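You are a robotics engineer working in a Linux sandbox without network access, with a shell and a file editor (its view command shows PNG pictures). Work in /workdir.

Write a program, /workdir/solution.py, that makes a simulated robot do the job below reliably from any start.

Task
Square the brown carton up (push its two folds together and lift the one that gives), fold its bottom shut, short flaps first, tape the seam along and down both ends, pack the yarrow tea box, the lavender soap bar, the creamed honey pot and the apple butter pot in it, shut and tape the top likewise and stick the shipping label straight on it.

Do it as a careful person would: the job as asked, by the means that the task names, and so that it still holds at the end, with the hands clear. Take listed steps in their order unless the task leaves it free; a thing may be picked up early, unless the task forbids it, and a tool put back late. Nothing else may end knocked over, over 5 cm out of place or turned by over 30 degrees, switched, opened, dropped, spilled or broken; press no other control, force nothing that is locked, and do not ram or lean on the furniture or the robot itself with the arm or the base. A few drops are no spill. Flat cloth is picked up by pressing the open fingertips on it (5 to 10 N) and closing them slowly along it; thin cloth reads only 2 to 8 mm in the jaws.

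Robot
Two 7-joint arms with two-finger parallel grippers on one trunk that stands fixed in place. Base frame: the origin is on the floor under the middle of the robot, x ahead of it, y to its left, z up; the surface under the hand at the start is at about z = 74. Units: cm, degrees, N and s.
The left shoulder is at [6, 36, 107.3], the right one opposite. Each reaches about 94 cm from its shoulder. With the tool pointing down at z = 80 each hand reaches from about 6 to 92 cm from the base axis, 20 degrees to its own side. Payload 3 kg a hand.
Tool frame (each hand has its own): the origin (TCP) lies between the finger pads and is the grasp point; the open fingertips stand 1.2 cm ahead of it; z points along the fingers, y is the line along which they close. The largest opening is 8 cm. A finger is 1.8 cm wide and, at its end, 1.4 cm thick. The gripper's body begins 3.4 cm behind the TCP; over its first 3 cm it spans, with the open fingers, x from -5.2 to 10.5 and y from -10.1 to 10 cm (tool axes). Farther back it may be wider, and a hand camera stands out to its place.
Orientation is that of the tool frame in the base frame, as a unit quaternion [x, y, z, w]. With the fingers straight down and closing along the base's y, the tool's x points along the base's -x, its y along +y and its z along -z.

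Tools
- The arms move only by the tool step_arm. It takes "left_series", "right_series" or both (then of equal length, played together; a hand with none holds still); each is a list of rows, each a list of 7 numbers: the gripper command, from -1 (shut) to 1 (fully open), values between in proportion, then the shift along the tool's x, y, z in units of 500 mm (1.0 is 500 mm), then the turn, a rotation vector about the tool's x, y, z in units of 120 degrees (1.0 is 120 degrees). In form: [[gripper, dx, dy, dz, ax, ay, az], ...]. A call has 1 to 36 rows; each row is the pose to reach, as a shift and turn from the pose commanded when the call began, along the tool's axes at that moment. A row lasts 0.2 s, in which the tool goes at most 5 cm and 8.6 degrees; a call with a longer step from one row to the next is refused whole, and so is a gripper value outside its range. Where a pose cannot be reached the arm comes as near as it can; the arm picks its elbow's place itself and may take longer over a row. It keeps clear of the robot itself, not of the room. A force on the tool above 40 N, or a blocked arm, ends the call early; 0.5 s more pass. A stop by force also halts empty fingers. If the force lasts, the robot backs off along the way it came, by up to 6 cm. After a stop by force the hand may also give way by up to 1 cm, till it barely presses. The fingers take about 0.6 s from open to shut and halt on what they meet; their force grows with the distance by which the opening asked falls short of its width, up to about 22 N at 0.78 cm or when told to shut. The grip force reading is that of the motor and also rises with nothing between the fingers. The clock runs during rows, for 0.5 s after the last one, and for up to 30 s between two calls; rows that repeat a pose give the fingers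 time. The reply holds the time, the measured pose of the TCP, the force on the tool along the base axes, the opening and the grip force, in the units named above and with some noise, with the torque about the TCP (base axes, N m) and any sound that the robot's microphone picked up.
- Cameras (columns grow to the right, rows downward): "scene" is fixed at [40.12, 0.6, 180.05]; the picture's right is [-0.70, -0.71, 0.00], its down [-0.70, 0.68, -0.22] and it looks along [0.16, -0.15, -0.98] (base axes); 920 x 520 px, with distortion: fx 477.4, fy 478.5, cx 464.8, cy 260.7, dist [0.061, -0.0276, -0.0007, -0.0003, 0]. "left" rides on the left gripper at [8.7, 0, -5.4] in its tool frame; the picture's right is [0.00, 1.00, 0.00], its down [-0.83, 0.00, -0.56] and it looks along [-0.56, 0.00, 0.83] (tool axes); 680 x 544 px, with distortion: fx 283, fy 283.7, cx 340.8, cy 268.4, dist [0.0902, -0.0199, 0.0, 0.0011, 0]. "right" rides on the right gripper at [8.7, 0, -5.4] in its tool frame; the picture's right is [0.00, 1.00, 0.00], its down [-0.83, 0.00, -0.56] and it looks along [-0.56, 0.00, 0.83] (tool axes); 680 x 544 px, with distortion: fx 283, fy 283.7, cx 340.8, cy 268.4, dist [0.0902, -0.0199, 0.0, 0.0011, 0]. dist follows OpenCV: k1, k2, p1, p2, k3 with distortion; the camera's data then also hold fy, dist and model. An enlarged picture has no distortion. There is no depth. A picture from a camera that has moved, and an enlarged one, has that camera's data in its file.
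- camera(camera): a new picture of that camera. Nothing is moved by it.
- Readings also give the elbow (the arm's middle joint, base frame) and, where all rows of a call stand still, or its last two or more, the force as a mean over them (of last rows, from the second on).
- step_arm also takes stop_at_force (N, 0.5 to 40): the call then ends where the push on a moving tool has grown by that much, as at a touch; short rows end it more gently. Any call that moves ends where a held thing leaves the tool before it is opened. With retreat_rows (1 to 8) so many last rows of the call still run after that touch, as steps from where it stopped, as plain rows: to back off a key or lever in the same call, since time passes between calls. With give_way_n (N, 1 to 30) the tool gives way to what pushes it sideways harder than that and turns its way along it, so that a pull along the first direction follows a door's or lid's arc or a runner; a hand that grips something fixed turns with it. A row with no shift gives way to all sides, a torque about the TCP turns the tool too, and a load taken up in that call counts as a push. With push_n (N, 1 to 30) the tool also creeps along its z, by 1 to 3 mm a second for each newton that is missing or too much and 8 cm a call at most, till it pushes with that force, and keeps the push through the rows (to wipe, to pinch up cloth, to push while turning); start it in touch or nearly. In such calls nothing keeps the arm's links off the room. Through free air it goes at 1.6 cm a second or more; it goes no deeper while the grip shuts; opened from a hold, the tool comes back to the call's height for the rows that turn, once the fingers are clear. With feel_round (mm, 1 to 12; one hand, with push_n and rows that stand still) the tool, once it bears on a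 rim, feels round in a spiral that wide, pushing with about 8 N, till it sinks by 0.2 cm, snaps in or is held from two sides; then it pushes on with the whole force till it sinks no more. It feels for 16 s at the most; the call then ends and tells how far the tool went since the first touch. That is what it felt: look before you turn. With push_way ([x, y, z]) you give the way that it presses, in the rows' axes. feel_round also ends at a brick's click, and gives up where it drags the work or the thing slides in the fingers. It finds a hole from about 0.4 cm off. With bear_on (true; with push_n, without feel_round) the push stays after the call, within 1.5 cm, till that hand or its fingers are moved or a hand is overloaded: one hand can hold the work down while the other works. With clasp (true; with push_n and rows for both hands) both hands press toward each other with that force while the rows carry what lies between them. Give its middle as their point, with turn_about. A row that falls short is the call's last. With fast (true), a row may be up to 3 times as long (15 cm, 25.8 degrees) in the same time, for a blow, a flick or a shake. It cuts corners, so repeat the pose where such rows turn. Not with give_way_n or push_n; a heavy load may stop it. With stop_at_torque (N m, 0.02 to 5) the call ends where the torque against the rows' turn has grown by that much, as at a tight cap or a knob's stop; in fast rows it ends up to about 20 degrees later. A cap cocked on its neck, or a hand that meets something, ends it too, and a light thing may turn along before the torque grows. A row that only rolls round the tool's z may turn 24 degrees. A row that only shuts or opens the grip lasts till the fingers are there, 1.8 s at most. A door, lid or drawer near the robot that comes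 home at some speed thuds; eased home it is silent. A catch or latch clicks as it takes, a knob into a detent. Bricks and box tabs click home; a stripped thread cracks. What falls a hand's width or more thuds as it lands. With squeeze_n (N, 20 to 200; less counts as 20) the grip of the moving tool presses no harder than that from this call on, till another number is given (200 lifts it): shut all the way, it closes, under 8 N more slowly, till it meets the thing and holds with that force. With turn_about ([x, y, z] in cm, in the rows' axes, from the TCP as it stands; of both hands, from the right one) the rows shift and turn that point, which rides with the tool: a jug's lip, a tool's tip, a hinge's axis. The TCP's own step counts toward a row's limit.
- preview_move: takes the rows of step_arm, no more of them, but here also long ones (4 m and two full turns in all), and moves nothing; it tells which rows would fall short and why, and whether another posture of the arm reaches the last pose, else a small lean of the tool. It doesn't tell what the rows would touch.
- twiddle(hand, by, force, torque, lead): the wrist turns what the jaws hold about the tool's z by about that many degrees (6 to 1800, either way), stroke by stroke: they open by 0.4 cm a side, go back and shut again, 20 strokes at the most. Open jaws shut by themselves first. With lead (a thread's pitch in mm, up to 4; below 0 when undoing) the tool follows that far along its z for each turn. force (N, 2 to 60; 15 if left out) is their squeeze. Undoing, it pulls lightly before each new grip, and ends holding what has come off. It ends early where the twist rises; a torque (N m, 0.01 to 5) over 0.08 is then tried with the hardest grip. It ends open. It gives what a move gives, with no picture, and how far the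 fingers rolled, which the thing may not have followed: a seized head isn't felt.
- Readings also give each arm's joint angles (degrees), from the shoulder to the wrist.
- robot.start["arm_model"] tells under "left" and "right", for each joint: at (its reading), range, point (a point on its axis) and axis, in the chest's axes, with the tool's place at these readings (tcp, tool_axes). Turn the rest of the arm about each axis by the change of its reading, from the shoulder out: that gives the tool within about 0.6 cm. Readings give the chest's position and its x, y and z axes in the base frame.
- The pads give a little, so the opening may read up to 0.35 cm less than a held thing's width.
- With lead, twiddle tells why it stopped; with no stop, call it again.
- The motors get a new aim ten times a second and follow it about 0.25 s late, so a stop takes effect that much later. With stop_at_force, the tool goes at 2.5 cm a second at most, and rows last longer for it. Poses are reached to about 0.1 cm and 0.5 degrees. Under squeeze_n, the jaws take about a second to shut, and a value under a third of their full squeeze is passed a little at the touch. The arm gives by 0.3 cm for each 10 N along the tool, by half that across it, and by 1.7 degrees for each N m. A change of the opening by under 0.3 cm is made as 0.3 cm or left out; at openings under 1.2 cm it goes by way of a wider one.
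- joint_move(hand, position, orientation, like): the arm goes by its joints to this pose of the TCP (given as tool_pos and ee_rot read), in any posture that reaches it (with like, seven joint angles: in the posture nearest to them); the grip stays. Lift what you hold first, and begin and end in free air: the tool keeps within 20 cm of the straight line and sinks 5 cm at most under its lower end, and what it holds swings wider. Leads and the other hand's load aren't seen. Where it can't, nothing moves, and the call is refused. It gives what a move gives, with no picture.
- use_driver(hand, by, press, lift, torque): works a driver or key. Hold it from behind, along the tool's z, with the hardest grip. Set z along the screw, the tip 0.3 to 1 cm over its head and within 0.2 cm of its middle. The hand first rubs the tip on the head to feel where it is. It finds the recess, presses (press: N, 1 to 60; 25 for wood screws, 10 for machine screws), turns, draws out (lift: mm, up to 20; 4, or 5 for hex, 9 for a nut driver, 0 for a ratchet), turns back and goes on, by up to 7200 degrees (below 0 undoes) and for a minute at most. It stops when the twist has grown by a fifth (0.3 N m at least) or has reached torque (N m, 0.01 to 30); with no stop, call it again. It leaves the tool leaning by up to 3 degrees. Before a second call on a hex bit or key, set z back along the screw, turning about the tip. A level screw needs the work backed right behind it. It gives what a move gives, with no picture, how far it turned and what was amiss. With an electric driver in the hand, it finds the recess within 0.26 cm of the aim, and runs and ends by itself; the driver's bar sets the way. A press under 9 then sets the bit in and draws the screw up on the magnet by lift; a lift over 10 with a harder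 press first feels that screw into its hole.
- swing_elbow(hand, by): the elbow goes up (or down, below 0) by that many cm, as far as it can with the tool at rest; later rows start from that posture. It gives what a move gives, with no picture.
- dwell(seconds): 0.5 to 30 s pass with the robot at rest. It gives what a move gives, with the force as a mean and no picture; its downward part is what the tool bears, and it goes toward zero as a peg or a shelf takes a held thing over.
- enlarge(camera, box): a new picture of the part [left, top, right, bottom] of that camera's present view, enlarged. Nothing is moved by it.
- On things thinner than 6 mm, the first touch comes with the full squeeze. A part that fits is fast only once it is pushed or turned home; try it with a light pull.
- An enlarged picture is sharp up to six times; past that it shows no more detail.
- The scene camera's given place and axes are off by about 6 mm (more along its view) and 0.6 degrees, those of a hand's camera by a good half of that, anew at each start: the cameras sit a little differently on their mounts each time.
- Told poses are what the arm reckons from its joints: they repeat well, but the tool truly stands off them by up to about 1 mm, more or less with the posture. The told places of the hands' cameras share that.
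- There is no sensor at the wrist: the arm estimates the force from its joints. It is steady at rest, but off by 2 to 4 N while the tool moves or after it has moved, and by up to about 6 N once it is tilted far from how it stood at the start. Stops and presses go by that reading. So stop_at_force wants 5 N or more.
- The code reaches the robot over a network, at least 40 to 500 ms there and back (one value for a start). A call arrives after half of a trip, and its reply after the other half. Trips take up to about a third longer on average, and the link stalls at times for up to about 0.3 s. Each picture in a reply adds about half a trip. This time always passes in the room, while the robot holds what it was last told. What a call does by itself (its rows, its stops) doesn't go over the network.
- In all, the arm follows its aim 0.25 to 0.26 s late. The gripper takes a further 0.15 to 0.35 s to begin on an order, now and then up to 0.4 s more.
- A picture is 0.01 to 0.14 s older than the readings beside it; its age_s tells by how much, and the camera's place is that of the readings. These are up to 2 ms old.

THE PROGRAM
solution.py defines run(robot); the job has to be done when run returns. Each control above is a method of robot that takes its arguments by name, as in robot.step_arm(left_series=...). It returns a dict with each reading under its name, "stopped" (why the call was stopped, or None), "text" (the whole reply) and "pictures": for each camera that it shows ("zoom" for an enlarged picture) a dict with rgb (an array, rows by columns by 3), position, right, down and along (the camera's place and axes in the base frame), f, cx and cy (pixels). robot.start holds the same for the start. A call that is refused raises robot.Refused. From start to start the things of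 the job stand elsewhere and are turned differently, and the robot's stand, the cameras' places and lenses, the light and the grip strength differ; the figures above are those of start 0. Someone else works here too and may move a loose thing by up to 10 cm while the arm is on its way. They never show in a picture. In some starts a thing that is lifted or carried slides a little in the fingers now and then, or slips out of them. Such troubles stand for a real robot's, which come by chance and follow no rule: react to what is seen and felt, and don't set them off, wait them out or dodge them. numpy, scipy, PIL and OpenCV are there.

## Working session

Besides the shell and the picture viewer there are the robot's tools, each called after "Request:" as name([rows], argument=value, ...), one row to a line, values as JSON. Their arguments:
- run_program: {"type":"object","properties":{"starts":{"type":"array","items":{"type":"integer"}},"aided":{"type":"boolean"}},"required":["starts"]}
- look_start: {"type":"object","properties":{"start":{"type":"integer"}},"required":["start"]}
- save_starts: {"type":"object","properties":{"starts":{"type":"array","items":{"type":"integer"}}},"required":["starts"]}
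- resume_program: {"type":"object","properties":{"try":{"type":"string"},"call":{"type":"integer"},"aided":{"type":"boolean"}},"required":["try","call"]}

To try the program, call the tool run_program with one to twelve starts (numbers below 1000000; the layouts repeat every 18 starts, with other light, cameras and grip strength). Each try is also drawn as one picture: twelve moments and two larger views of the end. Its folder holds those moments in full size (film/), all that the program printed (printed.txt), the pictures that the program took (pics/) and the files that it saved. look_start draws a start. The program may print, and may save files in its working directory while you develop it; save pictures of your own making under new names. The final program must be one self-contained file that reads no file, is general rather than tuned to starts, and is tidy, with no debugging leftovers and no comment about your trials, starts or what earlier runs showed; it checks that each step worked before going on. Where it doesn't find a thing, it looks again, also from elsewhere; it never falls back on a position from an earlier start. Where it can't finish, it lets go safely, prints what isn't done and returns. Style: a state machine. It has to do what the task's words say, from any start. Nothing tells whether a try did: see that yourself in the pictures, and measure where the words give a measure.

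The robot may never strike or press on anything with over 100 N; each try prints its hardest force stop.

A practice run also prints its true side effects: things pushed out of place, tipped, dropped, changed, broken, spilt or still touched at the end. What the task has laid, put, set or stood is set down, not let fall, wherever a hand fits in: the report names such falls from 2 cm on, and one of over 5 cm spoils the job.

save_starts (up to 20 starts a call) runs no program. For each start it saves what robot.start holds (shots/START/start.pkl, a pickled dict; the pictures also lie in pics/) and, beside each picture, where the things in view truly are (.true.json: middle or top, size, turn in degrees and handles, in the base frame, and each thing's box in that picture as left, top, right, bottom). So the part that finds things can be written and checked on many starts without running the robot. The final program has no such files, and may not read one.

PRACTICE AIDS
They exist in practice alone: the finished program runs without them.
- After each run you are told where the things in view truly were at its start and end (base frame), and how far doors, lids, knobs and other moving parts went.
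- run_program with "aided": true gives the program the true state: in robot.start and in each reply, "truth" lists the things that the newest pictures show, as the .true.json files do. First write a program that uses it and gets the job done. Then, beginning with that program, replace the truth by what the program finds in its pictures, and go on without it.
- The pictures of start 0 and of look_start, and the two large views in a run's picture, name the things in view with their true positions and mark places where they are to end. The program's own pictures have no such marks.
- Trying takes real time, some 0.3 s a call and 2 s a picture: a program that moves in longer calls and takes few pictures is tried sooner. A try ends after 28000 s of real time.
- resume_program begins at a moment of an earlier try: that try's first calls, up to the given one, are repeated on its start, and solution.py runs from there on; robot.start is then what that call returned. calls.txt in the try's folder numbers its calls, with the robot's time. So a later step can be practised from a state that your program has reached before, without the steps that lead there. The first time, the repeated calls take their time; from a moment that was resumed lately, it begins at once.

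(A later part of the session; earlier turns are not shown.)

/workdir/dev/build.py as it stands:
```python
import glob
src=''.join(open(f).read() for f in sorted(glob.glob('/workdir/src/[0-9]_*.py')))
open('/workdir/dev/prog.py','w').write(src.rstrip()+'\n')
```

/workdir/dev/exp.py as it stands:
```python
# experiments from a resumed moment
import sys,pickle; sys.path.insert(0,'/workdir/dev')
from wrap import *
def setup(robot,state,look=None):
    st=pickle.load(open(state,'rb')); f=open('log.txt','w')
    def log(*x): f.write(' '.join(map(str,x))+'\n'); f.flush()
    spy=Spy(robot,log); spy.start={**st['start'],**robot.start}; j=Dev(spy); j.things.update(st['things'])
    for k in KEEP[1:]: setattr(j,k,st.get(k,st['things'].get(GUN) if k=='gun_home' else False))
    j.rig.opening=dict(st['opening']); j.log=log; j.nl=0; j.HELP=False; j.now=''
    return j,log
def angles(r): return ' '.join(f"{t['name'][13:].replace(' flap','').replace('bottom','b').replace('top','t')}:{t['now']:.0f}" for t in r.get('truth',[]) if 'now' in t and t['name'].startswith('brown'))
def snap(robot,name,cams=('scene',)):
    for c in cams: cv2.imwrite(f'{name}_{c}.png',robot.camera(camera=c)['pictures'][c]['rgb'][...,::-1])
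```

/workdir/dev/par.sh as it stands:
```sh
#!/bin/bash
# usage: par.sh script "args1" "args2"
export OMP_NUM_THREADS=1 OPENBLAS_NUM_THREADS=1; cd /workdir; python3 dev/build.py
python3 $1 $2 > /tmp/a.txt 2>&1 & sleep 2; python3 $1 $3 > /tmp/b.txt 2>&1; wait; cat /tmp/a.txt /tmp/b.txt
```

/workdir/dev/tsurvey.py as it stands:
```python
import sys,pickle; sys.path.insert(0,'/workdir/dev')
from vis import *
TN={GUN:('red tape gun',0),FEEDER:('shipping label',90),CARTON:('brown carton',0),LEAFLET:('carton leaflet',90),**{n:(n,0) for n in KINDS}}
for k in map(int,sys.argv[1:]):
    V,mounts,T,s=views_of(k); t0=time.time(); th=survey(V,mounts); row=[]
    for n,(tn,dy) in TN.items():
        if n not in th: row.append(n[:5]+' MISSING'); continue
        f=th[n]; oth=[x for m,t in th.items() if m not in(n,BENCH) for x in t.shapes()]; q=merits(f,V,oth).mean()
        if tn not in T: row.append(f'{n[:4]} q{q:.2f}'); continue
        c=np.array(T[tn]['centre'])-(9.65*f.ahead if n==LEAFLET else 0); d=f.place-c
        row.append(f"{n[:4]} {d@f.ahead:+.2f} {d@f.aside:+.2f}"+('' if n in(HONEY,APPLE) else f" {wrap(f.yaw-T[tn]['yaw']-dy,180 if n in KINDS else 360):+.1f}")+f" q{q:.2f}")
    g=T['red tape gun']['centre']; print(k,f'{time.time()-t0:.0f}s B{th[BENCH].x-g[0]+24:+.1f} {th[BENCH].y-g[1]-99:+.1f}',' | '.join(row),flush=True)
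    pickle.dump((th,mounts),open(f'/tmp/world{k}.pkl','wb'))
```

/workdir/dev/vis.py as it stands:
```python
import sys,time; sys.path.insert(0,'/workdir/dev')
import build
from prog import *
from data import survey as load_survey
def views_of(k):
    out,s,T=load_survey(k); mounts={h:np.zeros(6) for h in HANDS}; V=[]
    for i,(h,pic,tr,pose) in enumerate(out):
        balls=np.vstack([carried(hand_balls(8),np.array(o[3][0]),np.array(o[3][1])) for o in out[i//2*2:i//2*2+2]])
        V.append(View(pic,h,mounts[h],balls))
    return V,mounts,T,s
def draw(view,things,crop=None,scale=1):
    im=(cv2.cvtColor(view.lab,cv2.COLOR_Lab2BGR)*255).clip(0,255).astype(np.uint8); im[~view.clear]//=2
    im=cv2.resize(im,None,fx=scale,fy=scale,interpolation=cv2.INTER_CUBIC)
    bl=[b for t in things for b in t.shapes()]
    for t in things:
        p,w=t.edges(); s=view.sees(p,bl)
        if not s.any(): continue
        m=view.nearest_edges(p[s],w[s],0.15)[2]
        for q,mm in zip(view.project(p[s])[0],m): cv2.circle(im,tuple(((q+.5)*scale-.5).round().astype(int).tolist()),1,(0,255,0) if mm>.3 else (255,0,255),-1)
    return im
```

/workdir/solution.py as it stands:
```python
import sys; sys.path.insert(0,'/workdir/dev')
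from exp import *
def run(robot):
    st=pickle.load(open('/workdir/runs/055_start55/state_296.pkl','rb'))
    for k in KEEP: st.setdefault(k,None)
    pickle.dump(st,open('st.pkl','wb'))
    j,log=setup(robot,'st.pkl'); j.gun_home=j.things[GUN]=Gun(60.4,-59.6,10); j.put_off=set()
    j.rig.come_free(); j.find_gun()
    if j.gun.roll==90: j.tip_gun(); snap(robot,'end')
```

```bash
cd /workdir; cat src/6_job.py
```

```text
# -------------------------------------------------------------------------------------------- the job

TRIES = 6
SURVEY_POSES = [{LEFT: ((64, 16, 112), 0, 22), RIGHT: ((64, -52, 112), 0, 22)},
                {LEFT: ((64, 2, 110), -85, 10), RIGHT: ((64, -32, 110), 85, 10)},
                {LEFT: ((52, 24, 118), -30, 15), RIGHT: ((52, -40, 118), 30, 15)}]


def is_for_a_good(trouble):
    """Whether the trouble is only that one of the goods stands in the way."""
    return isinstance(trouble, Blocked) and trouble.name in KINDS


def cheapest(options, plan_for, enough=3):
    """Of the first few options that can be planned, the one with the cheapest plan, and that plan."""
    plans, troubles = [], [Trouble("there is no place for the move")]
    for option in options:
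        try:
            plans.append((option, plan_for(option)))
        except Trouble as trouble:
            troubles.append(trouble)
        if len(plans) == enough:
            break
    if not plans:
        raise max(troubles[::-1], key=is_for_a_good)
    return min(plans, key=lambda entry: entry[1].cost)


def squaring_moves(gaping, along, fold):
    squared = square_up(gaping, along)
    return [squared, stand_up(squared.goal, replace(fold, yaw=72))]


def opening_moves(flat, fold):
    gaping = push_folds(flat)
    return [gaping, *squaring_moves(gaping.goal, 6, fold)]


def folding_moves(fold):
    spread = spread_long_flaps(replace(fold, yaw=72), fold)
    upright = replace(spread.goal, stance=UPRIGHT)
    return [spread, fold_short_flaps(spread.goal),
            spread_long_flaps(replace(fold, stance=UPRIGHT, yaw=20), fold), fold_short_flaps(upright)]


def taping_moves(fold, tape, gun):
    shut = [fold_long_flaps(replace(fold, stance=stance, **LONG_SPREAD, **SHORT_SHUT), tape)
            for stance in (INVERTED, UPRIGHT)]
    taped = [whole_taping(move.goal, gun, gun) for move in shut]
    turned = turn_over(taped[0].goal, tape)
    return [*shut, *taped, turned, spread_long_flaps(turned.goal, fold)]


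def room_for(moves):
    """The balls near the table that cover the hands and the carton in these moves."""
    balls = np.vstack([part for move in moves for part in (swept(move.legs, move.opening), move.carton_balls())])
    return balls[balls[:, 2] - balls[:, 3] < TABLE + 7]


def grasp_yaws(good):
    """The yaws at which the left hand can take the good."""
    yaws = range(-210, 91, 30) if good.kind.round else wrap(good.yaw, 180) + np.array([-180, 0, 180])
    return [yaw for yaw in yaws if -240 < yaw < 110]


def moving_ways(good):
    return [Way(yaw, yaw, lean, 9) for lean, yaw in product((good.kind.lean, 0, 30), grasp_yaws(good))]


def packing_ways(good, carton):
    return [Way(yaw, carton.yaw - 270, good.kind.lean, 23) for yaw in grasp_yaws(good)]


def place_in(carton, name, under=None):
    return Good(*carton.at(0, KINDS[name].aside, 0)[:2], carton.yaw + 90, name, under.top if under else TABLE + CARD)


def jaws_for(good):
    return good.kind.size[1] + 1.8


class Job:
    """The states are the methods from `survey` on. Each one does a step and looks at the result; `next_state` then
    tells from what was seen which step is due, so a step that did not work is done again."""

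    def __init__(self, robot):
        self.robot, self.things = robot, {}
        self.rig = Rig(robot, self.things)
        self.mounts = {hand: np.zeros(6) for hand in HANDS}
        self.flat_site = self.fold_site = self.tape_site = self.gun_home = self.keep_out = None
        self.packed, self.taped, self.label = {}, [], None
        self.in_way, self.needed, self.put_off = None, np.empty((0, 4)), set()
        self.carton_guesses, self.new_tape, self.pressed, self.finished = [], False, False, False
        self.tries, self.attempt = Counter(), 0

    @property
    def carton(self):
        return self.things[CARTON]

    @property
    def gun(self):
        return self.things[GUN]

    def run(self):
        state = self.survey
        while not self.finished:
            self.attempt = self.tries[self.step(state)]
            self.tries[self.step(state)] += 1
            if self.attempt >= TRIES * (4 if state in (self.make_room, self.recover, self.finish) else 1):
                self.finished, state = state == self.finish, self.finish
                continue
            try:
                state = state() or self.next_state()
            except Trouble as trouble:
                print(f"{state.__name__}: {trouble}")
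                state = self.state_after(trouble, state)
        for part in self.not_done():
            print("Not done:", part)

    def step(self, state):
        return state.__name__, len(self.packed), len(self.taped)

    def may_try(self, state):
        """Whether a step that the job can do without has tries left."""
        return self.tries[self.step(state)] < TRIES - 2

    def next_state(self):
        carton, to_pack = self.carton, self.taped and len(self.packed) < len(KINDS)
        if self.new_tape:
            return self.inspect
        tend_gun = {Gun.ON_EDGE: self.tip_gun, Gun.FLIPPED: self.flip_gun}.get(self.gun.roll, self.put_gun_back)
        if (self.gun.roll or not self.gun.is_near(self.gun_home, 3, 15, 360)) and self.may_try(tend_gun):
            return tend_gun
        if carton.stance == LYING:
            unhandy = (name for name in KINDS if name not in self.put_off and not self.is_handy(self.things[name]))
            self.in_way = next(unhandy, None)
            if self.in_way:
                return self.make_room
            if carton.corner < 10:
                return self.open_up if carton.is_near(self.flat_site, 2.5, 5) else self.lay_out
            return self.square if carton.corner < 82 else self.stand
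        if carton.stance == INVERTED and INVERTED in self.taped:
            return self.turn
        if UPRIGHT in self.taped:
            return self.finish if self.pressed else self.press if self.label else self.stick
        if carton.sealed:
            return self.tape
        if min(carton.left, carton.right) > 25 and not to_pack:
            is_ready = min(carton.left, carton.right) > 37 and carton.lines_up_with(self.tape_site)
            return self.tape if is_ready else self.fold_long
        if min(carton.far, carton.near) > 82 and not to_pack:
            return self.fold_long
        if max(carton.left, carton.right) > -45:
            return self.spread
        return self.pack if to_pack else self.fold_short

    def state_after(self, trouble, state):
        if state in (self.survey, self.inspect, self.finish):
            return state
        if is_for_a_good(trouble):
            self.in_way, self.needed = trouble.name, trouble.balls
            return self.make_room
        if state == self.make_room and not isinstance(trouble, (Moved, Lost)):
            flat_in_way = isinstance(trouble, Blocked) and trouble.name == CARTON and self.carton.corner < 10
            if flat_in_way and self.may_try(self.move_aside):
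                return self.move_aside
            self.put_off.add(self.in_way)
        return self.next_state() if isinstance(trouble, Moved) else self.recover

    def not_done(self):
        stands = CARTON in self.things and self.carton.stance != LYING
        straight = self.pressed and abs(wrap(self.label.yaw - self.carton.yaw, 180)) < 5
        parts = {"squaring the carton up": stands, "shutting and taping its bottom": INVERTED in self.taped,
                 **{f"packing the {name}": name in self.packed for name in KINDS},
                 "shutting and taping its top": UPRIGHT in self.taped, "sticking the label on straight": straight}
        return [part for part, done in parts.items() if not done]

    # ---- looking

    def views(self):
        balls = np.vstack([part for hand in HANDS for part in self.rig.balls(hand)])
        pictures = {hand: self.robot.camera(camera=hand)["pictures"][hand] for hand in HANDS}
        return [View(pictures[hand], self.mounts[hand], balls) for hand in HANDS]

    def views_all_round(self):
        views = []
        for poses in SURVEY_POSES[:2 + (self.attempt > 0)]:
            self.rig.bring({hand: self.rig.natural(hand, Pose(np.array(place, float), leaning(-heading(yaw), lean)))
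                            for hand, (place, yaw, lean) in poses.items()})
            views += self.views()
        return views

    def look(self, *names, angles=()):
        """Finds the named things anew, and any loose thing that has left its place in sight."""
        views = self.views()
        for name in [*names, *(name for name in (GUN, *KINDS) if name in self.things and name not in names)]:
            thing, others = self.things[name], shapes_of(self.things, [name])
            if name in names or (is_in_sight(thing, views, others) and not is_there(thing, views, others, 0.5)):
                seen = locate(thing, views, others, angles=angles * (name == CARTON))
                if seen and (name in names or not seen.is_near(thing, 1.5, 10)):
                    self.things[name] = seen
                elif name in names:
                    raise Lost(f"the {name} is not in sight")
        return views

    def find_carton(self, views):
        """Finds the carton in any of the shapes that its last move may have left it in."""
        others = shapes_of(self.things, [CARTON])
        fits = [locate(guess, views, others, angles=guess.ANGLES) for guess in self.carton_guesses or [self.carton]]
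        if not any(fits):
            raise Lost("the carton is not in sight")
        self.things[CARTON] = max(filter(None, fits), key=lambda fit: merits(fit, views, others).mean())
        self.carton_guesses = []

    def find_gun(self):
        """Looks down on the gun's end of the bench, and finds the gun there whichever way it lies."""
        views, others = [], shapes_of(self.things, [GUN])
        for place, yaw in (((-4, -8, 0), 0), ((0, 8, 0), -60)):
            pose = Pose(self.gun_home.place + place + 110 * Z, leaning(-heading(yaw), 20))
            self.rig.bring({RIGHT: self.rig.natural(RIGHT, pose), LEFT: self.rig.rest_posture(LEFT)})
            views += self.views()
        fits = [locate(replace(self.gun_home, roll=roll), views, others, (24, 30), 180) for roll in Gun.RESTS]
        self.things[GUN] = max(filter(None, fits), key=lambda fit: merits(fit, views, others).mean(), default=self.gun)

    def approach(self, plan, openings, *names):
        """Brings the hands to the start of a move, and looks from there whether the plan still holds."""
        before = dict(self.things)
        self.rig.grip(openings)
        self.rig.begin(plan)
        self.look(*names)
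        for name, thing in self.things.items():
            if not thing.is_near(before[name], 2, 8):
                raise Moved(f"the {name} has moved")

    # ---- planning

    def check_way(self, name, balls):
        """Makes sure that the thing comes up against no other where these balls are."""
        now = self.things[name].balls()
        for other, thing in sorted(self.things.items(), key=lambda entry: entry[0] in KINDS):
            if other not in (name, BENCH) and room(balls, thing.blocks()) < min(0.8, room(now, thing.blocks()) - 0.2):
                raise Blocked(other, balls)

    def plan_move(self, move):
        self.check_way(CARTON, move.carton_balls())
        return self.rig.plan(move.legs, move.opening, move.touching, move.start)

    def cost_of(self, moves):
        """What it costs the arms to make the moves and to clear the goods away for them."""
        balls, goods = room_for(moves), {name: self.things.pop(name) for name in KINDS}
        try:
            return (sum(self.plan_move(move).cost for move in moves)
                    + 8 * sum(room(balls, good.blocks()) < 0.5 for good in goods.values()))
        except Trouble:
            return np.inf
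        finally:
            self.things.update(goods)

    def choose_sites(self):
        """Picks where on the bench the carton is opened, where its short flaps are folded and where it is taped."""
        def ranked(sites, moves_at, start=None):
            costs = [self.cost_of(moves_at(site)) + 0.15 * np.linalg.norm(site.place - (start or site).place)
                     for site in sites]
            return [sites[i] for i in np.argsort(costs) if costs[i] < np.inf]

        edge, gun = self.things[BENCH].x, self.gun_home
        xs = np.clip(60, edge + 10, max(edge + 12, 48)) + np.array([0, 4, 8])
        flats = [Carton(x + 1, y, -90) for x, y in product(xs, range(-34, -9, 3))]
        folds = [Carton(x, y, yaw, INVERTED, 90) for x, y, yaw in product(xs, range(-29, -8, 4), (60, 52))]
        for fold in ranked(folds, folding_moves)[:8]:
            across = heading((fold.yaw + 20) / 2 + 90)
            tapes = [fold.put(fold.place + aside * across, yaw=20) for aside in (0, -4, 4, -8)]
            tapes = [site for site in tapes if site.x >= xs[0]]
            for tape in ranked(tapes, lambda site: taping_moves(fold, site, gun), fold)[:1]:
                for flat in ranked(flats, lambda site: opening_moves(site, fold), self.carton):
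                    self.flat_site, self.fold_site, self.tape_site = flat, fold, tape
                    moves = opening_moves(flat, fold) + folding_moves(fold) + taping_moves(fold, tape, gun)
                    self.keep_out = room_for(moves)
                    return
        raise Trouble("the bench has no room for the carton")

    def plan_take(self, good):
        """A plan to take the good if it stood there."""
        return cheapest(moving_ways(good),
                        lambda way: self.rig.plan(carry(good, good, way)[0], jaws_for(good), [good.name]), 1)[1]

    def is_handy(self, good):
        """Whether a good that stands there is out of the way, and can be brought to the carton when its turn comes."""
        is_ready = self.carton.stance == UPRIGHT and self.carton.left < -45
        carton = self.carton if is_ready else replace(self.fold_site, stance=UPRIGHT, **LONG_SPREAD)

        def plan_for(way):
            reach, lift, _, _ = carry(good, place_in(carton, good.name), way)
            return self.rig.plan(reach + lift, jaws_for(good), KINDS, carton)

        try:
            return room(self.keep_out, good.blocks()) > 0.5 and bool(cheapest(packing_ways(good, carton), plan_for, 1))
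        except Trouble:
            return False

    # ---- moves that several states share

    def work(self, moves):
        """Makes the first two-handed move on the carton that can be made, and looks at what came of it."""
        index, plan = cheapest(range(len(moves())), lambda index: self.plan_move(moves()[index]), 1)
        self.approach(plan, dict.fromkeys(HANDS, moves()[index].opening), CARTON)
        move = moves()[index]
        start, goal = self.carton_guesses = [move.start, move.goal]
        self.rig.perform(*move.legs)
        self.rig.trail, self.things[CARTON], self.put_off = [], goal, set()
        self.look(CARTON, angles=[name for name in goal.ANGLES if abs(getattr(goal, name) - getattr(start, name)) > 3])
< truncated lines 312-329 >
... it bears on what is under it, and only then lets go."""
        self.rig.perform(*lower[:-1])
        self.rig.feel(lower[-1], 10)
        if self.rig.aim[hand].p[2] > lower[-1].poses[hand][-1].p[2] + 1.2:
            raise Trouble("the thing does not go down into its place")
        self.let_go(hand, opening, leave)

    def let_go(self, hand, opening, leave):
        self.rig.grip({hand: opening})
        self.rig.trail = []
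        self.rig.perform(*leave)

    @contextmanager
    def holding_gun(self, carton=None):
        """Takes the gun and lifts it, high if for a carton; afterwards lays it in its home and finds it there."""
        reach, lift, lower, leave = fetch_gun(self.gun, self.gun_home, carton)
        self.take(RIGHT, reach, 2.2, squeeze_n=20)
        gun = self.things.pop(GUN)
        try:
            self.rig.perform(*lift)
            self.rig.grip({RIGHT: SHUT}, squeeze_n=200)
            self.rig.load[RIGHT] = (GUN_BALLS,)
            yield
            self.set_down(RIGHT, lower, GUN_JAWS, leave)
            gun = self.gun_home
        finally:
            self.things[GUN] = gun
        self.look(GUN)

    def plan_carry(self, name, goal, way):
        good = self.things[name]
        reach, lift, lower, leave = carry(good, goal, way)
        self.rig.check(reach + lift, jaws_for(good), [name])
        return self.rig.plan(reach + lift + lower + leave, jaws_for(good), [name] + [CARTON] * (goal.foot > TABLE))

    def carry_good(self, name, goal_for, way):
        """Takes the good, sees how it sits in the fingers, sets it down at its goal and finds it there."""
        good, planned = self.things[name], goal_for()
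        reach, lift, lower, _ = carry(good, planned, way)
        self.take(LEFT, reach, good.kind.size[1], squeeze_n=20)
        self.rig.perform(*lift)
        shift = self.rig.aim[LEFT].p - lower[-1].poses[LEFT][-1].p
        nominal = HeldGood(*(planned.place + shift)[:2], planned.yaw, name, planned.foot + shift[2] - 0.15)
        self.things[name] = nominal
        try:
            views = self.look(*[CARTON] * (planned.foot > TABLE))
        finally:
            self.things[name] = good
        held, goal = locate(nominal, views, [], (3, 3), 10) or nominal, goal_for()
        aim = goal.put(goal.place + nominal.place - held.place, yaw=goal.yaw + nominal.yaw - held.yaw,
                       foot=goal.foot + nominal.foot - held.foot)
        _, _, lower, leave = carry(good, aim, way)
        self.set_down(LEFT, lower, jaws_for(good), leave)
        self.things[name] = goal
        self.look(name)

    def free_places(self, good):
        """Places on the bench where the good is clear of the work and of the other things, the best first."""
        bench, places, needed = self.things[BENCH], [], np.vstack([self.keep_out, self.needed])
        others = [block for name, thing in self.things.items() if name not in (good.name, BENCH)
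                  for block in thing.blocks()]
        for x, y in product(np.arange(bench.x + 5, 80, 2), np.arange(-10, bench.y - 5, 2)):
            place = good.put((x, y))
            near, out = room(place.balls(), others), room(needed, place.blocks())
            if near > 1.2 and out > 1.2 and not place.is_near(good, 3, 90):
                cost = 0.08 * np.linalg.norm(place.place - good.place) - min(near, 5) - 0.5 * min(out, 4)
                places.append((cost, place))
        return (place for _, place in sorted(places, key=lambda entry: entry[0]) if self.is_handy(place))

    def slide_free(self, name):
        """Slides a good that the left hand cannot take to where it can, or else toward that hand."""
        good, bench = self.things[name], self.things[BENCH]
        shoulder = {hand: self.rig.arms[hand].points[0] * [1, 1, 0] for hand in HANDS}

        def plan_slide(goal, hand, roll, yaw):
            return self.rig.plan(slide(good, goal, hand, yaw, roll), OPEN if roll else SHUT, [name])

        def plan_for(option):
            goal, is_last = option
            self.check_way(name, np.vstack([where.balls() for where in good.way_to(goal)]))
            if is_last:
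                self.plan_take(goal.put(goal.place + 1.5 * unit(good.place - goal.place)))
            return plan_slide(goal, hand, roll, yaw)

        def distance(where):
            return np.linalg.norm(where.place - shoulder[LEFT])

        holds = [(hand, 0, yaw - 90 * SIDE[hand]) for hand, yaw in product(HANDS, range(-120, 181, 30))]
        try:
            (hand, roll, yaw), _ = cheapest(holds, lambda hold: plan_slide(good, *hold), len(holds))
        except Trouble:
            if good.kind.round:
                raise
            holds = [(hand, 14 * side, yaw_of(good.place - shoulder[hand]) - 90 * side)
                     for hand, side in product(HANDS, (1, -1))]
            (hand, roll, yaw), _ = cheapest(holds, lambda hold: plan_slide(good, *hold))
        goals = [good.put(good.place + far * heading(180 + side * off))
                 for far, off, side in product(range(4, 29, 3), range(5, 100, 10), (-1, 1))]
        goals = [goal for goal in goals if goal.x > bench.x + 6 and goal.y < bench.y - 6]
        nearer = sorted((goal for goal in goals if distance(goal) < distance(good) - 3), key=distance)
        (goal, _), plan = cheapest([*product(goals, [True]), *product(nearer, [False])], plan_for, 1)
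        self.approach(plan, {hand: OPEN if roll else SHUT}, name)
        self.rig.perform(*slide(self.things[name], goal, hand, yaw, roll))
        self.rig.trail, self.things[name] = [], goal
        self.rig.grip({hand: OPEN})
        self.look(name)

    def can_take(self, name):
        """Whether the hand gets at the good, or would once another good is out of its way."""
        try:
            return bool(self.plan_take(self.things[name]))
        except Trouble as trouble:
            if is_for_a_good(trouble):
                raise
            return False

    # ---- states

    def survey(self):
        self.things.update(survey(self.views_all_round(), self.mounts))
        for name in (BENCH, CARTON, GUN, FEEDER, *KINDS):
            if name not in self.things:
                raise Lost(f"the {name} is not in sight")
        self.gun_home = self.gun
        self.choose_sites()

    def lay_out(self):
        self.drag_to(self.flat_site)

    def move_aside(self):
        """The flat carton gives way to the hand that has to get at a good."""
        self.drag_to(self.carton.put(self.carton.place - 8 * Y, yaw=-90))

    def make_room(self):
        name, good = self.in_way, self.things[self.in_way]
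        if not self.can_take(name):
            return self.slide_free(name)
        options = ((goal, way) for goal in self.free_places(good) for way in moving_ways(good))
        (goal, way), plan = cheapest(options, lambda option: self.plan_carry(name, *option), 6)
        self.approach(plan, {LEFT: jaws_for(good)}, name)
        self.carry_good(name, lambda: goal, way)
        return None

    def open_up(self):
        self.work(lambda: [push_folds(self.carton, 0.15 * self.attempt)])

    def square(self):
        ways = [9, 6, 3] if self.carton.corner < 45 else [0]
        ways.sort(key=lambda along: np.floor(self.cost_of(squaring_moves(self.carton, along, self.fold_site)) / 4))
        self.work(lambda: [square_up(self.carton, along, 10 + 6 * self.attempt) for along in ways])

    def stand(self):
        self.work(lambda: [stand_up(self.carton, replace(self.fold_site, yaw=yaw)) for yaw in (72, 80, 90)])

    def spread(self):
        self.work(lambda: [spread_long_flaps(self.carton, self.fold_site)])

    def fold_short(self):
        self.work(lambda: [fold_short_flaps(self.carton, 8 + 7 * self.attempt)])

    def fold_long(self):
        self.work(lambda: [fold_long_flaps(self.carton, self.tape_site, 18 + 4 * self.attempt)])

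    def tape(self):
        if self.gun.roll:
            raise Trouble("the tape gun lies the wrong way up")
        plan = self.plan_move(whole_taping(self.carton, self.gun, self.gun_home))
        self.approach(plan, {LEFT: OPEN, RIGHT: GUN_JAWS}, GUN, CARTON)
        with self.holding_gun(self.carton):
            self.run_tape()

    def put_gun_back(self):
        plan = self.rig.plan(sum(fetch_gun(self.gun, self.gun_home), []), GUN_JAWS, [GUN])
        self.approach(plan, {RIGHT: GUN_JAWS}, GUN)
        with self.holding_gun():
            pass

    def tip_gun(self):
        hold, plan = cheapest(product((0, 180), (0, -25, 30)),
                              lambda hold: self.rig.plan(sum(tip_gun(self.gun, *hold), []), OPEN, [GUN]))
        self.approach(plan, {RIGHT: OPEN}, GUN)
        reach, lean, leave = tip_gun(self.gun, *hold)
        self.take(RIGHT, reach, 5.3, squeeze_n=20)
        self.rig.perform(*lean)
        self.let_go(RIGHT, OPEN, leave)
        self.find_gun()

    def flip_gun(self):
        home = self.gun_home
        goals = [home.put(home.at(-6, aside, 0), yaw=home.yaw + by) for aside, by in ((6, 0), (6, -30), (0, -15))]
        way, plan = cheapest(product(goals, (1, -1), (1, -1)),
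                             lambda way: self.rig.plan(sum(flip_gun(self.gun, *way), []), GUN_JAWS, [GUN]), 8)
        self.approach(plan, {RIGHT: GUN_JAWS}, GUN)
        reach, lift, lower, leave = flip_gun(self.gun, *way)
        self.take(RIGHT, reach, 2.2, squeeze_n=20)
        self.rig.perform(*lift)
        self.set_down(RIGHT, lower, GUN_JAWS, leave)
        self.things[GUN] = way[0]
        self.find_gun()

    def run_tape(self):
        """That the roller bears is told on a wall by the wrist's give or the tape's sound, on the lid by the force."""
        rig = self.rig
        rig.perform(*tape_seam(self.carton).hover)
        self.look(CARTON)
        carton = self.carton
        self.carton_guesses = [replace(carton, sealed=False, **LONG_AJAR), replace(carton, sealed=True, **ALL_SHUT)]
        self.new_tape = True
        rig.perform(*tape_seam(carton).to_far_end)
        shift = rig.creep(RIGHT, -0.2 * carton.ahead, lambda: rig.give(RIGHT, ROLLER) @ carton.ahead > 0.45)
        rig.perform(*tape_seam(carton, shift).to_lid)
        free = rig.force(RIGHT)[2]
        shift += rig.creep(RIGHT, -0.1 * Z, lambda: rig.force(RIGHT)[2] - free > 8)
        rig.perform(*tape_seam(carton, shift).far_half)
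        rig.grip({LEFT: 4})
        rig.perform(*tape_seam(carton, shift).to_near_end)
        borne = max(min(rig.give(RIGHT, ROLLER) @ carton.ahead, 0) - 0.4, -0.55)
        for stretch in ("on_near_end", "down_near_end"):
            rig.sounds = ""
            rig.perform(*getattr(tape_seam(carton, shift), stretch))
            shift += rig.creep(RIGHT, 0.15 * carton.ahead,
                               lambda: "rip" in rig.sounds or rig.give(RIGHT, ROLLER) @ carton.ahead < borne)
        taping, rig.sounds = tape_seam(carton, shift), ""
        for cut in taping.cuts:
            if "snap" not in rig.sounds:
                rig.perform(cut)
        rig.perform(*taping.leave)

    def inspect(self):
        """Looks at the tape from both ends of the carton."""
        self.rig.come_free()
        views = []
        for end in (1, -1):
            watches = [watch_end(self.carton, hand, end, *spot) for spot, hand in product(((17, 15), (12, 10)), HANDS)]
            self.rig.begin(cheapest(watches, lambda legs: self.rig.plan(legs, OPEN, []), 2)[1])
            views += self.views()
        self.find_carton(views)
        self.new_tape = False
        if self.carton.sealed and tape_shows(self.carton, views):
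            self.taped.append(self.carton.stance)

    def turn(self):
        self.work(lambda: [turn_over(self.carton, replace(self.tape_site, yaw=yaw)) for yaw in (20, 12)])

    def pack(self):
        def place():
            return place_in(self.carton, name, self.packed.get(KINDS[name].rests_on))

        name = list(KINDS)[len(self.packed)]
        good = self.things[name]
        try:
            way, plan = cheapest(packing_ways(good, self.carton), lambda way: self.plan_carry(name, place(), way), 12)
        except Trouble as trouble:
            raise trouble if is_for_a_good(trouble) else Blocked(name, np.empty((0, 4)))
        self.approach(plan, {LEFT: jaws_for(good)}, name)
        self.carry_good(name, place, way)
        self.packed[name] = self.things.pop(name)

    def stick(self):
        (reach, peel), (lay, leave) = peel_label(self.things[FEEDER]), lay_label(self.carton)
        self.approach(self.rig.plan(reach + peel + lay + leave, 2.7, [FEEDER, CARTON]), {LEFT: 2.7}, FEEDER)
        reach, peel = peel_label(self.things[FEEDER])
        self.rig.perform(*reach)
        self.rig.grip({LEFT: SHUT}, squeeze_n=200)
        self.rig.perform(*peel)
        feeder = self.things[FEEDER]
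        if is_there(Label(feeder.x, feeder.y, feeder.yaw), self.views(), [], 0.5):
            raise Trouble("the label is still on its feeder")
        self.rig.perform(*lay_label(self.carton)[0][:1])
        self.look(CARTON)
        lay, leave = lay_label(self.carton)
        self.rig.perform(*lay[1:])
        self.rig.grip({LEFT: 1.0})
        self.rig.trail = []
        self.label = Label(*self.carton.at(0, LABEL_ASIDE, 0)[:2], self.carton.yaw, self.carton.lid + 0.05)
        self.rig.perform(*leave)

    def press(self):
        def find_label():
            seen = locate(self.label, self.look(CARTON), [], (6, 6))
            if not seen:
                raise Lost("the label is not on the carton")
            return seen

        self.rig.grip({LEFT: OPEN})
        come, dabs, go = press_label(self.label)
        self.rig.begin(self.rig.plan([*come, *sum(dabs, ()), *go], SHUT, [CARTON]))
        self.label = find_label()
        come, dabs, go = press_label(self.label)
        self.rig.grip({LEFT: SHUT})
        self.rig.perform(*come)
        for near, down, up in dabs:
            self.rig.perform(near)
            self.rig.feel(down, 8)
            self.rig.perform(up)
        self.rig.perform(*go)
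        self.rig.grip({LEFT: OPEN})
        self.rig.trail = []
        self.label, self.pressed = find_label(), True

    def recover(self):
        """Frees the hands, and looks for the loose things from several sides: near their last places, then all over."""
        self.rig.come_free()
        views = self.views_all_round()
        self.find_carton(views)
        for name in [name for name in KINDS if name in self.things]:
            others = shapes_of(self.things, [name])
            seen = locate(self.things[name], views, others) or search_bench(name, self.things[BENCH], views, others)
            if not seen:
                raise Lost(f"the {name} is not in sight")
            self.things[name] = seen
        self.find_gun()

    def finish(self):
        self.rig.come_free()
        self.rig.rest()
        self.finished = True
        return self.finish


def run(robot):
    Job(robot).run()
```

```bash
cd /workdir; sed -i 's/View(pic,h,mounts\[h\],balls)/View(pic,mounts[h],balls)/' dev/vis.py; dev/par.sh dev/tsurvey.py "3 11" "15 6"; sed -n 305,332p src/6_job.py
```

```text
3 20s B+0.4 +0.1 tape +0.05 +0.17 +0.5 q0.83 | labe -0.09 +0.10 +0.1 q0.76 | cart -0.04 -0.10 +0.3 q0.59 | leaf q0.95 | yarr -0.04 +0.06 -0.3 q0.82 | lave -0.09 -0.00 -0.4 q0.77 | crea -0.01 +0.06 q0.98 | appl -0.07 +0.01 q0.88
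11 21s B+0.4 -0.0 tape +0.31 -0.05 +0.7 q0.85 | labe -0.03 +0.12 -0.1 q0.70 | cart +0.11 +0.02 -0.1 q0.57 | leaf q0.93 | yarr -0.08 -0.03 -0.1 q0.88 | lave -0.04 -0.00 +0.1 q0.80 | crea -0.02 -0.09 q0.97 | appl -0.14 -0.10 q0.87
15 20s B+0.5 +0.4 tape +0.19 +0.05 +0.3 q0.90 | labe +0.08 -0.05 -0.4 q0.72 | cart -0.02 +0.05 -0.1 q0.55 | leaf q0.86 | yarr +0.01 -0.03 -0.3 q0.86 | lave +0.04 -0.02 -0.8 q0.78 | crea +0.05 +0.02 q0.97 | appl +0.07 -0.07 q0.87
6 21s B+0.3 +0.3 tape +0.00 -0.01 +0.2 q0.91 | labe -0.04 +0.00 -0.2 q0.75 | cart +0.06 +0.02 +0.3 q0.57 | leaf q0.89 | yarr +0.01 -0.05 +0.3 q0.82 | lave -0.04 -0.00 -0.2 q0.82 | crea +0.01 -0.07 q0.97 | appl +0.10 -0.06 q0.85
        index, plan = cheapest(range(len(moves())), lambda index: self.plan_move(moves()[index]), 1)
        self.approach(plan, dict.fromkeys(HANDS, moves()[index].opening), CARTON)
        move = moves()[index]
        start, goal = self.carton_guesses = [move.start, move.goal]
        self.rig.perform(*move.legs)
        self.rig.trail, self.things[CARTON], self.put_off = [], goal, set()
        self.look(CARTON, angles=[name for name in goal.ANGLES if abs(getattr(goal, name) - getattr(start, name)) > 3])
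        self.carton_guesses = []

    def drag_to(self, site):
        holds = list(product((0, 4), (5, -3, -10)))
        self.work(lambda: [drag_flat(self.carton, site, lean, nearer) for nearer, lean in holds])

    def take(self, hand, reach, width, **options):
        """Goes down round a thing, feeling for a touch, and grips it."""
        self.rig.perform(*reach[:-1])
        if self.rig.feel(reach[-1], 14):
            raise Trouble("the fingers came down on something")
        self.rig.grip({hand: SHUT}, **options)
        if abs(self.rig.width(hand) - width) > 0.6:
            raise Trouble("the fingers missed their hold")
        self.rig.held[hand] = self.rig.width(hand)

    def set_down(self, hand, lower, opening, leave):
        """Lowers a thing until it bears on what is under it, and only then lets go."""
        self.rig.perform(*lower[:-1])
        self.rig.feel(lower[-1], 10)
        if self.rig.aim[hand].p[2] > lower[-1].poses[hand][-1].p[2] + 1.2:
```

```bash
cd /workdir; python3 dev/build.py; cp dev/prog.py solution.py; cp solution.py /tmp/solution_v1.py; mkdir -p versions; cp solution.py versions/v1.py; df -h . | tail -1
```

```text
/dev/vda        252G  5.8G   76G   8% /
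```

Request:
run_program(starts=[1008,1009,1010,1011,1012,1013,1014,1020,1021,1022,1023,1024])

```text
start 1008: the program ran to its end; ended at 1130 s after 431 calls; force stops 1, the hardest at 40 N; side effects: none; picture: runs/071_start1008/film.png
truly, at the start (base frame, cm): brown carton middle [56.9, -22.1, 74.2], turned -96.0 degrees; yarrow tea box middle [64.2, -1.1, 75.8], turned -124.0 degrees; brown carton inside top [52.4, -21.6, 82.8], turned -96.0 degrees; lavender soap bar middle [62.2, 12.0, 75.3], turned -72.0 degrees; creamed honey pot middle [52.8, 21.2, 76.0], turned 30.0 degrees; apple butter pot middle [45.0, -3.5, 76.0], turned 113.0 degrees; shipping label middle [77.0, 5.0, 81.5], turned -57.0 degrees; brown carton back wall middle [55.0, -39.0, 75.2], turned to 178.0 degrees (shut 90.0, open 0.0); brown carton back bottom flap middle [45.7, -38.0, 75.2], turned to 0.0 degrees (shut 90.0, open 0.0); brown carton front bottom flap middle [47.5, -21.1, 74.2], turned to 0.0 degrees (shut 90.0, open 0.0); brown carton back top flap middle [64.3, -40.0, 75.2], turned to 0.0 degrees (shut 90.0, open 0.0); brown carton left bottom flap middle [48.3, -17.6, 74.9], turned to 0.0 degrees (shut 90.0, open 0.0); brown carton left wall middle [57.3, -18.6, 74.9], turned to 2.0 degrees (shut 90.0, open 0.0); brown carton front top flap middle [66.2, -23.2, 74.2], turned to 0.0 degrees (shut 90.0, open 0.0); brown carton left top flap middle [66.2, -19.6, 74.9], turned to 0.0 degrees (shut 90.0, open 0.0); label feeder middle [79.2, 6.4, 77.7], turned -57.0 degrees
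truly, at the end (base frame, cm): brown carton middle [56.2, -16.0, 79.2], turned 22.0 degrees; shipping label middle [58.3, -20.0, 84.5], turned -68.0 degrees; brown carton back top flap middle [61.4, -27.9, 84.3], turned to 90.1 degrees (shut 90.0, open 0.0); brown carton left top flap middle [52.2, -26.8, 83.8], turned to 90.9 degrees (shut 90.0, open 0.0); brown carton back wall middle [63.0, -31.9, 79.2], turned to 91.3 degrees (shut 90.0, open 0.0); red tape gun middle [60.2, -69.5, 76.9], turned 10.0 degrees; brown carton left wall middle [48.3, -28.5, 79.2], turned to 88.7 degrees (shut 90.0, open 0.0); brown carton front top flap middle [57.8, -20.0, 84.3], turned to 90.3 degrees (shut 90.0, open 0.0); brown carton right top flap middle [66.9, -21.1, 83.9], turned to 90.5 degrees (shut 90.0, open 0.0)
truly, parts that move: brown carton back wall turns from 90 (shut) to 0 (open) degrees: 178 at the start, 45 to 178 on the way, 91.3 at the end; brown carton back bottom flap turns from 90 (shut) to 0 (open) degrees: 0 at the start, -120.8 to 90.3 on the way, 90 at the end; brown carton front bottom flap turns from 90 (shut) to 0 (open) degrees: 0 at the start, -121.8 to 90.3 on the way, 90 at the end; brown carton back top flap turns from 90 (shut) to 0 (open) degrees: 0 at the start, -126.3 to 90.3 on the way, 90.1 at the end; brown carton left bottom flap turns from 90 (shut) to 0 (open) degrees: 0 at the start, 0 to 148.8 on the way, 89.7 at the end; brown carton left wall turns from 90 (shut) to 0 (open) degrees: 2 at the start, 2 to 135 on the way, 88.7 at the end; brown carton front top flap turns from 90 (shut) to 0 (open) degrees: 0 at the start, -116.8 to 90.3 on the way, 90.3 at the end; brown carton left top flap turns from 90 (shut) to 0 (open) degrees: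 0 at the start, -1.7 to 150.4 on the way, 90.9 at the end
square: the arm stopped: stopped in row 32 (left hand): the force on the tool passed its limit at 40 N (the readings are from after the stop); the commanded pose is now the measured one
pack: the fingers missed their hold

start 1009: the program ran to its end; ended at 1048 s after 367 calls; force stops 0; side effects: none; picture: runs/071_start1009/film.png
truly, at the start (base frame, cm): brown carton middle [51.5, -18.8, 74.2], turned -82.0 degrees; yarrow tea box middle [70.3, -6.6, 75.8], turned 137.0 degrees; brown carton inside top [47.1, -19.4, 82.8], turned -82.0 degrees; lavender soap bar middle [57.5, 16.4, 75.3], turned -48.0 degrees; creamed honey pot middle [46.9, 6.4, 76.0], turned -151.0 degrees; apple butter pot middle [44.4, 19.4, 76.0], turned -18.0 degrees; shipping label middle [74.9, 18.7, 81.5], turned -59.0 degrees; label feeder middle [77.1, 20.0, 77.7], turned -59.0 degrees; brown carton back wall middle [54.0, -35.6, 75.2], turned to 178.0 degrees (shut 90.0, open 0.0); brown carton back top flap middle [63.3, -34.2, 75.2], turned to 0.0 degrees (shut 90.0, open 0.0); brown carton back bottom flap middle [44.7, -37.0, 75.2], turned to 0.0 degrees (shut 90.0, open 0.0); brown carton left wall middle [51.0, -15.3, 74.9], turned to 2.0 degrees (shut 90.0, open 0.0); brown carton front top flap middle [60.8, -17.4, 74.2], turned to 0.0 degrees (shut 90.0, open 0.0); brown carton front bottom flap middle [42.2, -20.2, 74.2], turned to 0.0 degrees (shut 90.0, open 0.0); brown carton left top flap middle [59.9, -14.0, 74.9], turned to 0.0 degrees (shut 90.0, open 0.0); brown carton left bottom flap middle [42.1, -16.6, 74.9], turned to 0.0 degrees (shut 90.0, open 0.0)
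truly, at the end (base frame, cm): brown carton middle [54.0, -12.6, 79.2], turned 20.0 degrees; shipping label middle [56.1, -16.5, 84.5], turned -69.0 degrees; red tape gun middle [60.4, -59.5, 76.9], turned 10.0 degrees; brown carton back top flap middle [58.9, -24.7, 84.3], turned to 90.1 degrees (shut 90.0, open 0.0); brown carton left top flap middle [49.8, -23.3, 83.8], turned to 91.1 degrees (shut 90.0, open 0.0); brown carton back wall middle [60.4, -28.8, 79.2], turned to 91.6 degrees (shut 90.0, open 0.0); label feeder middle [77.2, 20.0, 77.7], turned -59.0 degrees; brown carton left wall middle [45.7, -24.9, 79.2], turned to 88.4 degrees (shut 90.0, open 0.0)
truly, parts that move: brown carton back wall turns from 90 (shut) to 0 (open) degrees: 178 at the start, 45 to 178 on the way, 91.6 at the end; brown carton back top flap turns from 90 (shut) to 0 (open) degrees: 0 at the start, -120.5 to 90.3 on the way, 90.1 at the end; brown carton back bottom flap turns from 90 (shut) to 0 (open) degrees: 0 at the start, -120 to 90.3 on the way, 90 at the end; brown carton left wall turns from 90 (shut) to 0 (open) degrees: 2 at the start, 2 to 135 on the way, 88.4 at the end; brown carton front top flap turns from 90 (shut) to 0 (open) degrees: 0 at the start, -123.2 to 90.3 on the way, 90.3 at the end; brown carton front bottom flap turns from 90 (shut) to 0 (open) degrees: 0 at the start, -121.2 to 90.3 on the way, 90 at the end; brown carton left top flap turns from 90 (shut) to 0 (open) degrees: 0 at the start, 0 to 150.7 on the way, 91.1 at the end; brown carton left bottom flap turns from 90 (shut) to 0 (open) degrees: 0 at the start, 0 to 148.9 on the way, 89.7 at the end

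start 1010: the program ran to its end; ended at 902 s after 368 calls; force stops 0; side effects: none; picture: runs/071_start1010/film.png
truly, at the start (base frame, cm): brown carton middle [55.7, -20.6, 74.2], turned -87.0 degrees; yarrow tea box middle [55.1, 5.5, 75.8], turned 154.0 degrees; brown carton inside top [51.3, -20.8, 82.8], turned -87.0 degrees; lavender soap bar middle [75.3, -8.5, 75.3], turned -45.0 degrees; creamed honey pot middle [45.3, 19.0, 76.0], turned 99.0 degrees; apple butter pot middle [54.7, 24.6, 76.0], turned 169.0 degrees; shipping label middle [74.2, 11.6, 81.5], turned -92.0 degrees; brown carton back bottom flap middle [47.3, -38.1, 75.2], turned to 0.0 degrees (shut 90.0, open 0.0); brown carton back wall middle [56.7, -37.6, 75.2], turned to 178.0 degrees (shut 90.0, open 0.0); brown carton front bottom flap middle [46.3, -21.1, 74.2], turned to 0.0 degrees (shut 90.0, open 0.0); brown carton left bottom flap middle [46.5, -17.6, 74.9], turned to 0.0 degrees (shut 90.0, open 0.0); brown carton left wall middle [55.5, -17.1, 74.9], turned to 2.0 degrees (shut 90.0, open 0.0); brown carton back top flap middle [66.0, -37.0, 75.2], turned to 0.0 degrees (shut 90.0, open 0.0); label feeder middle [76.8, 11.5, 77.7], turned -92.0 degrees; brown carton front top flap middle [65.1, -20.1, 74.2], turned to 0.0 degrees (shut 90.0, open 0.0); brown carton left top flap middle [64.5, -16.6, 74.9], turned to 0.0 degrees (shut 90.0, open 0.0)
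truly, at the end (base frame, cm): brown carton middle [53.4, -12.8, 79.2], turned 21.0 degrees; shipping label middle [55.8, -16.5, 84.5], turned -69.0 degrees; brown carton back top flap middle [58.3, -24.9, 84.3], turned to 90.0 degrees (shut 90.0, open 0.0); red tape gun middle [60.2, -69.5, 76.9], turned 10.0 degrees; brown carton left top flap middle [49.2, -23.6, 83.8], turned to 90.9 degrees (shut 90.0, open 0.0); brown carton back wall middle [59.8, -29.0, 79.2], turned to 91.1 degrees (shut 90.0, open 0.0); label feeder middle [76.8, 11.5, 77.7], turned -92.0 degrees; brown carton left wall middle [45.2, -25.2, 79.2], turned to 88.9 degrees (shut 90.0, open 0.0)
truly, parts that move: brown carton back bottom flap turns from 90 (shut) to 0 (open) degrees: 0 at the start, -120.8 to 90.3 on the way, 90 at the end; brown carton back wall turns from 90 (shut) to 0 (open) degrees: 178 at the start, 45 to 178 on the way, 91.1 at the end; brown carton front bottom flap turns from 90 (shut) to 0 (open) degrees: 0 at the start, -120.6 to 90.4 on the way, 90 at the end; brown carton left bottom flap turns from 90 (shut) to 0 (open) degrees: 0 at the start, 0 to 146.8 on the way, 89.7 at the end; brown carton left wall turns from 90 (shut) to 0 (open) degrees: 2 at the start, 2 to 135 on the way, 88.9 at the end; brown carton back top flap turns from 90 (shut) to 0 (open) degrees: 0 at the start, -119.9 to 90.3 on the way, 90 at the end; brown carton front top flap turns from 90 (shut) to 0 (open) degrees: 0 at the start, -120.9 to 90.3 on the way, 90.3 at the end; brown carton left top flap turns from 90 (shut) to 0 (open) degrees: 0 at the start, -1.3 to 150.7 on the way, 90.9 at the end
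pack: the yarrow tea box is in the way

start 1011: the program ran to its end; ended at 839 s after 350 calls; force stops 1, the hardest at 40 N; side effects: none; picture: runs/071_start1011/film.png
truly, at the start (base frame, cm): brown carton middle [56.2, -19.3, 74.2], turned -70.0 degrees; yarrow tea box middle [56.1, -0.1, 75.8], turned 16.0 degrees; brown carton inside top [52.0, -20.9, 82.8], turned -70.0 degrees; lavender soap bar middle [63.9, 24.2, 75.3], turned 140.0 degrees; creamed honey pot middle [46.1, 2.4, 76.0], turned 88.0 degrees; apple butter pot middle [48.6, 22.9, 76.0], turned -52.0 degrees; shipping label middle [70.0, 5.0, 81.5], turned -64.0 degrees; brown carton front bottom flap middle [47.4, -22.6, 74.2], turned to 0.0 degrees (shut 90.0, open 0.0); brown carton left bottom flap middle [46.5, -19.2, 74.9], turned to 0.0 degrees (shut 90.0, open 0.0); brown carton back bottom flap middle [53.3, -38.5, 75.2], turned to 0.0 degrees (shut 90.0, open 0.0); brown carton left wall middle [54.9, -16.0, 74.9], turned to 2.0 degrees (shut 90.0, open 0.0); brown carton back wall middle [62.1, -35.3, 75.2], turned to 178.0 degrees (shut 90.0, open 0.0); brown carton left top flap middle [63.4, -12.9, 74.9], turned to 0.0 degrees (shut 90.0, open 0.0); brown carton front top flap middle [65.0, -16.1, 74.2], turned to 0.0 degrees (shut 90.0, open 0.0); label feeder middle [72.3, 6.1, 77.7], turned -64.0 degrees; brown carton back top flap middle [70.9, -32.0, 75.2], turned to 0.0 degrees (shut 90.0, open 0.0)
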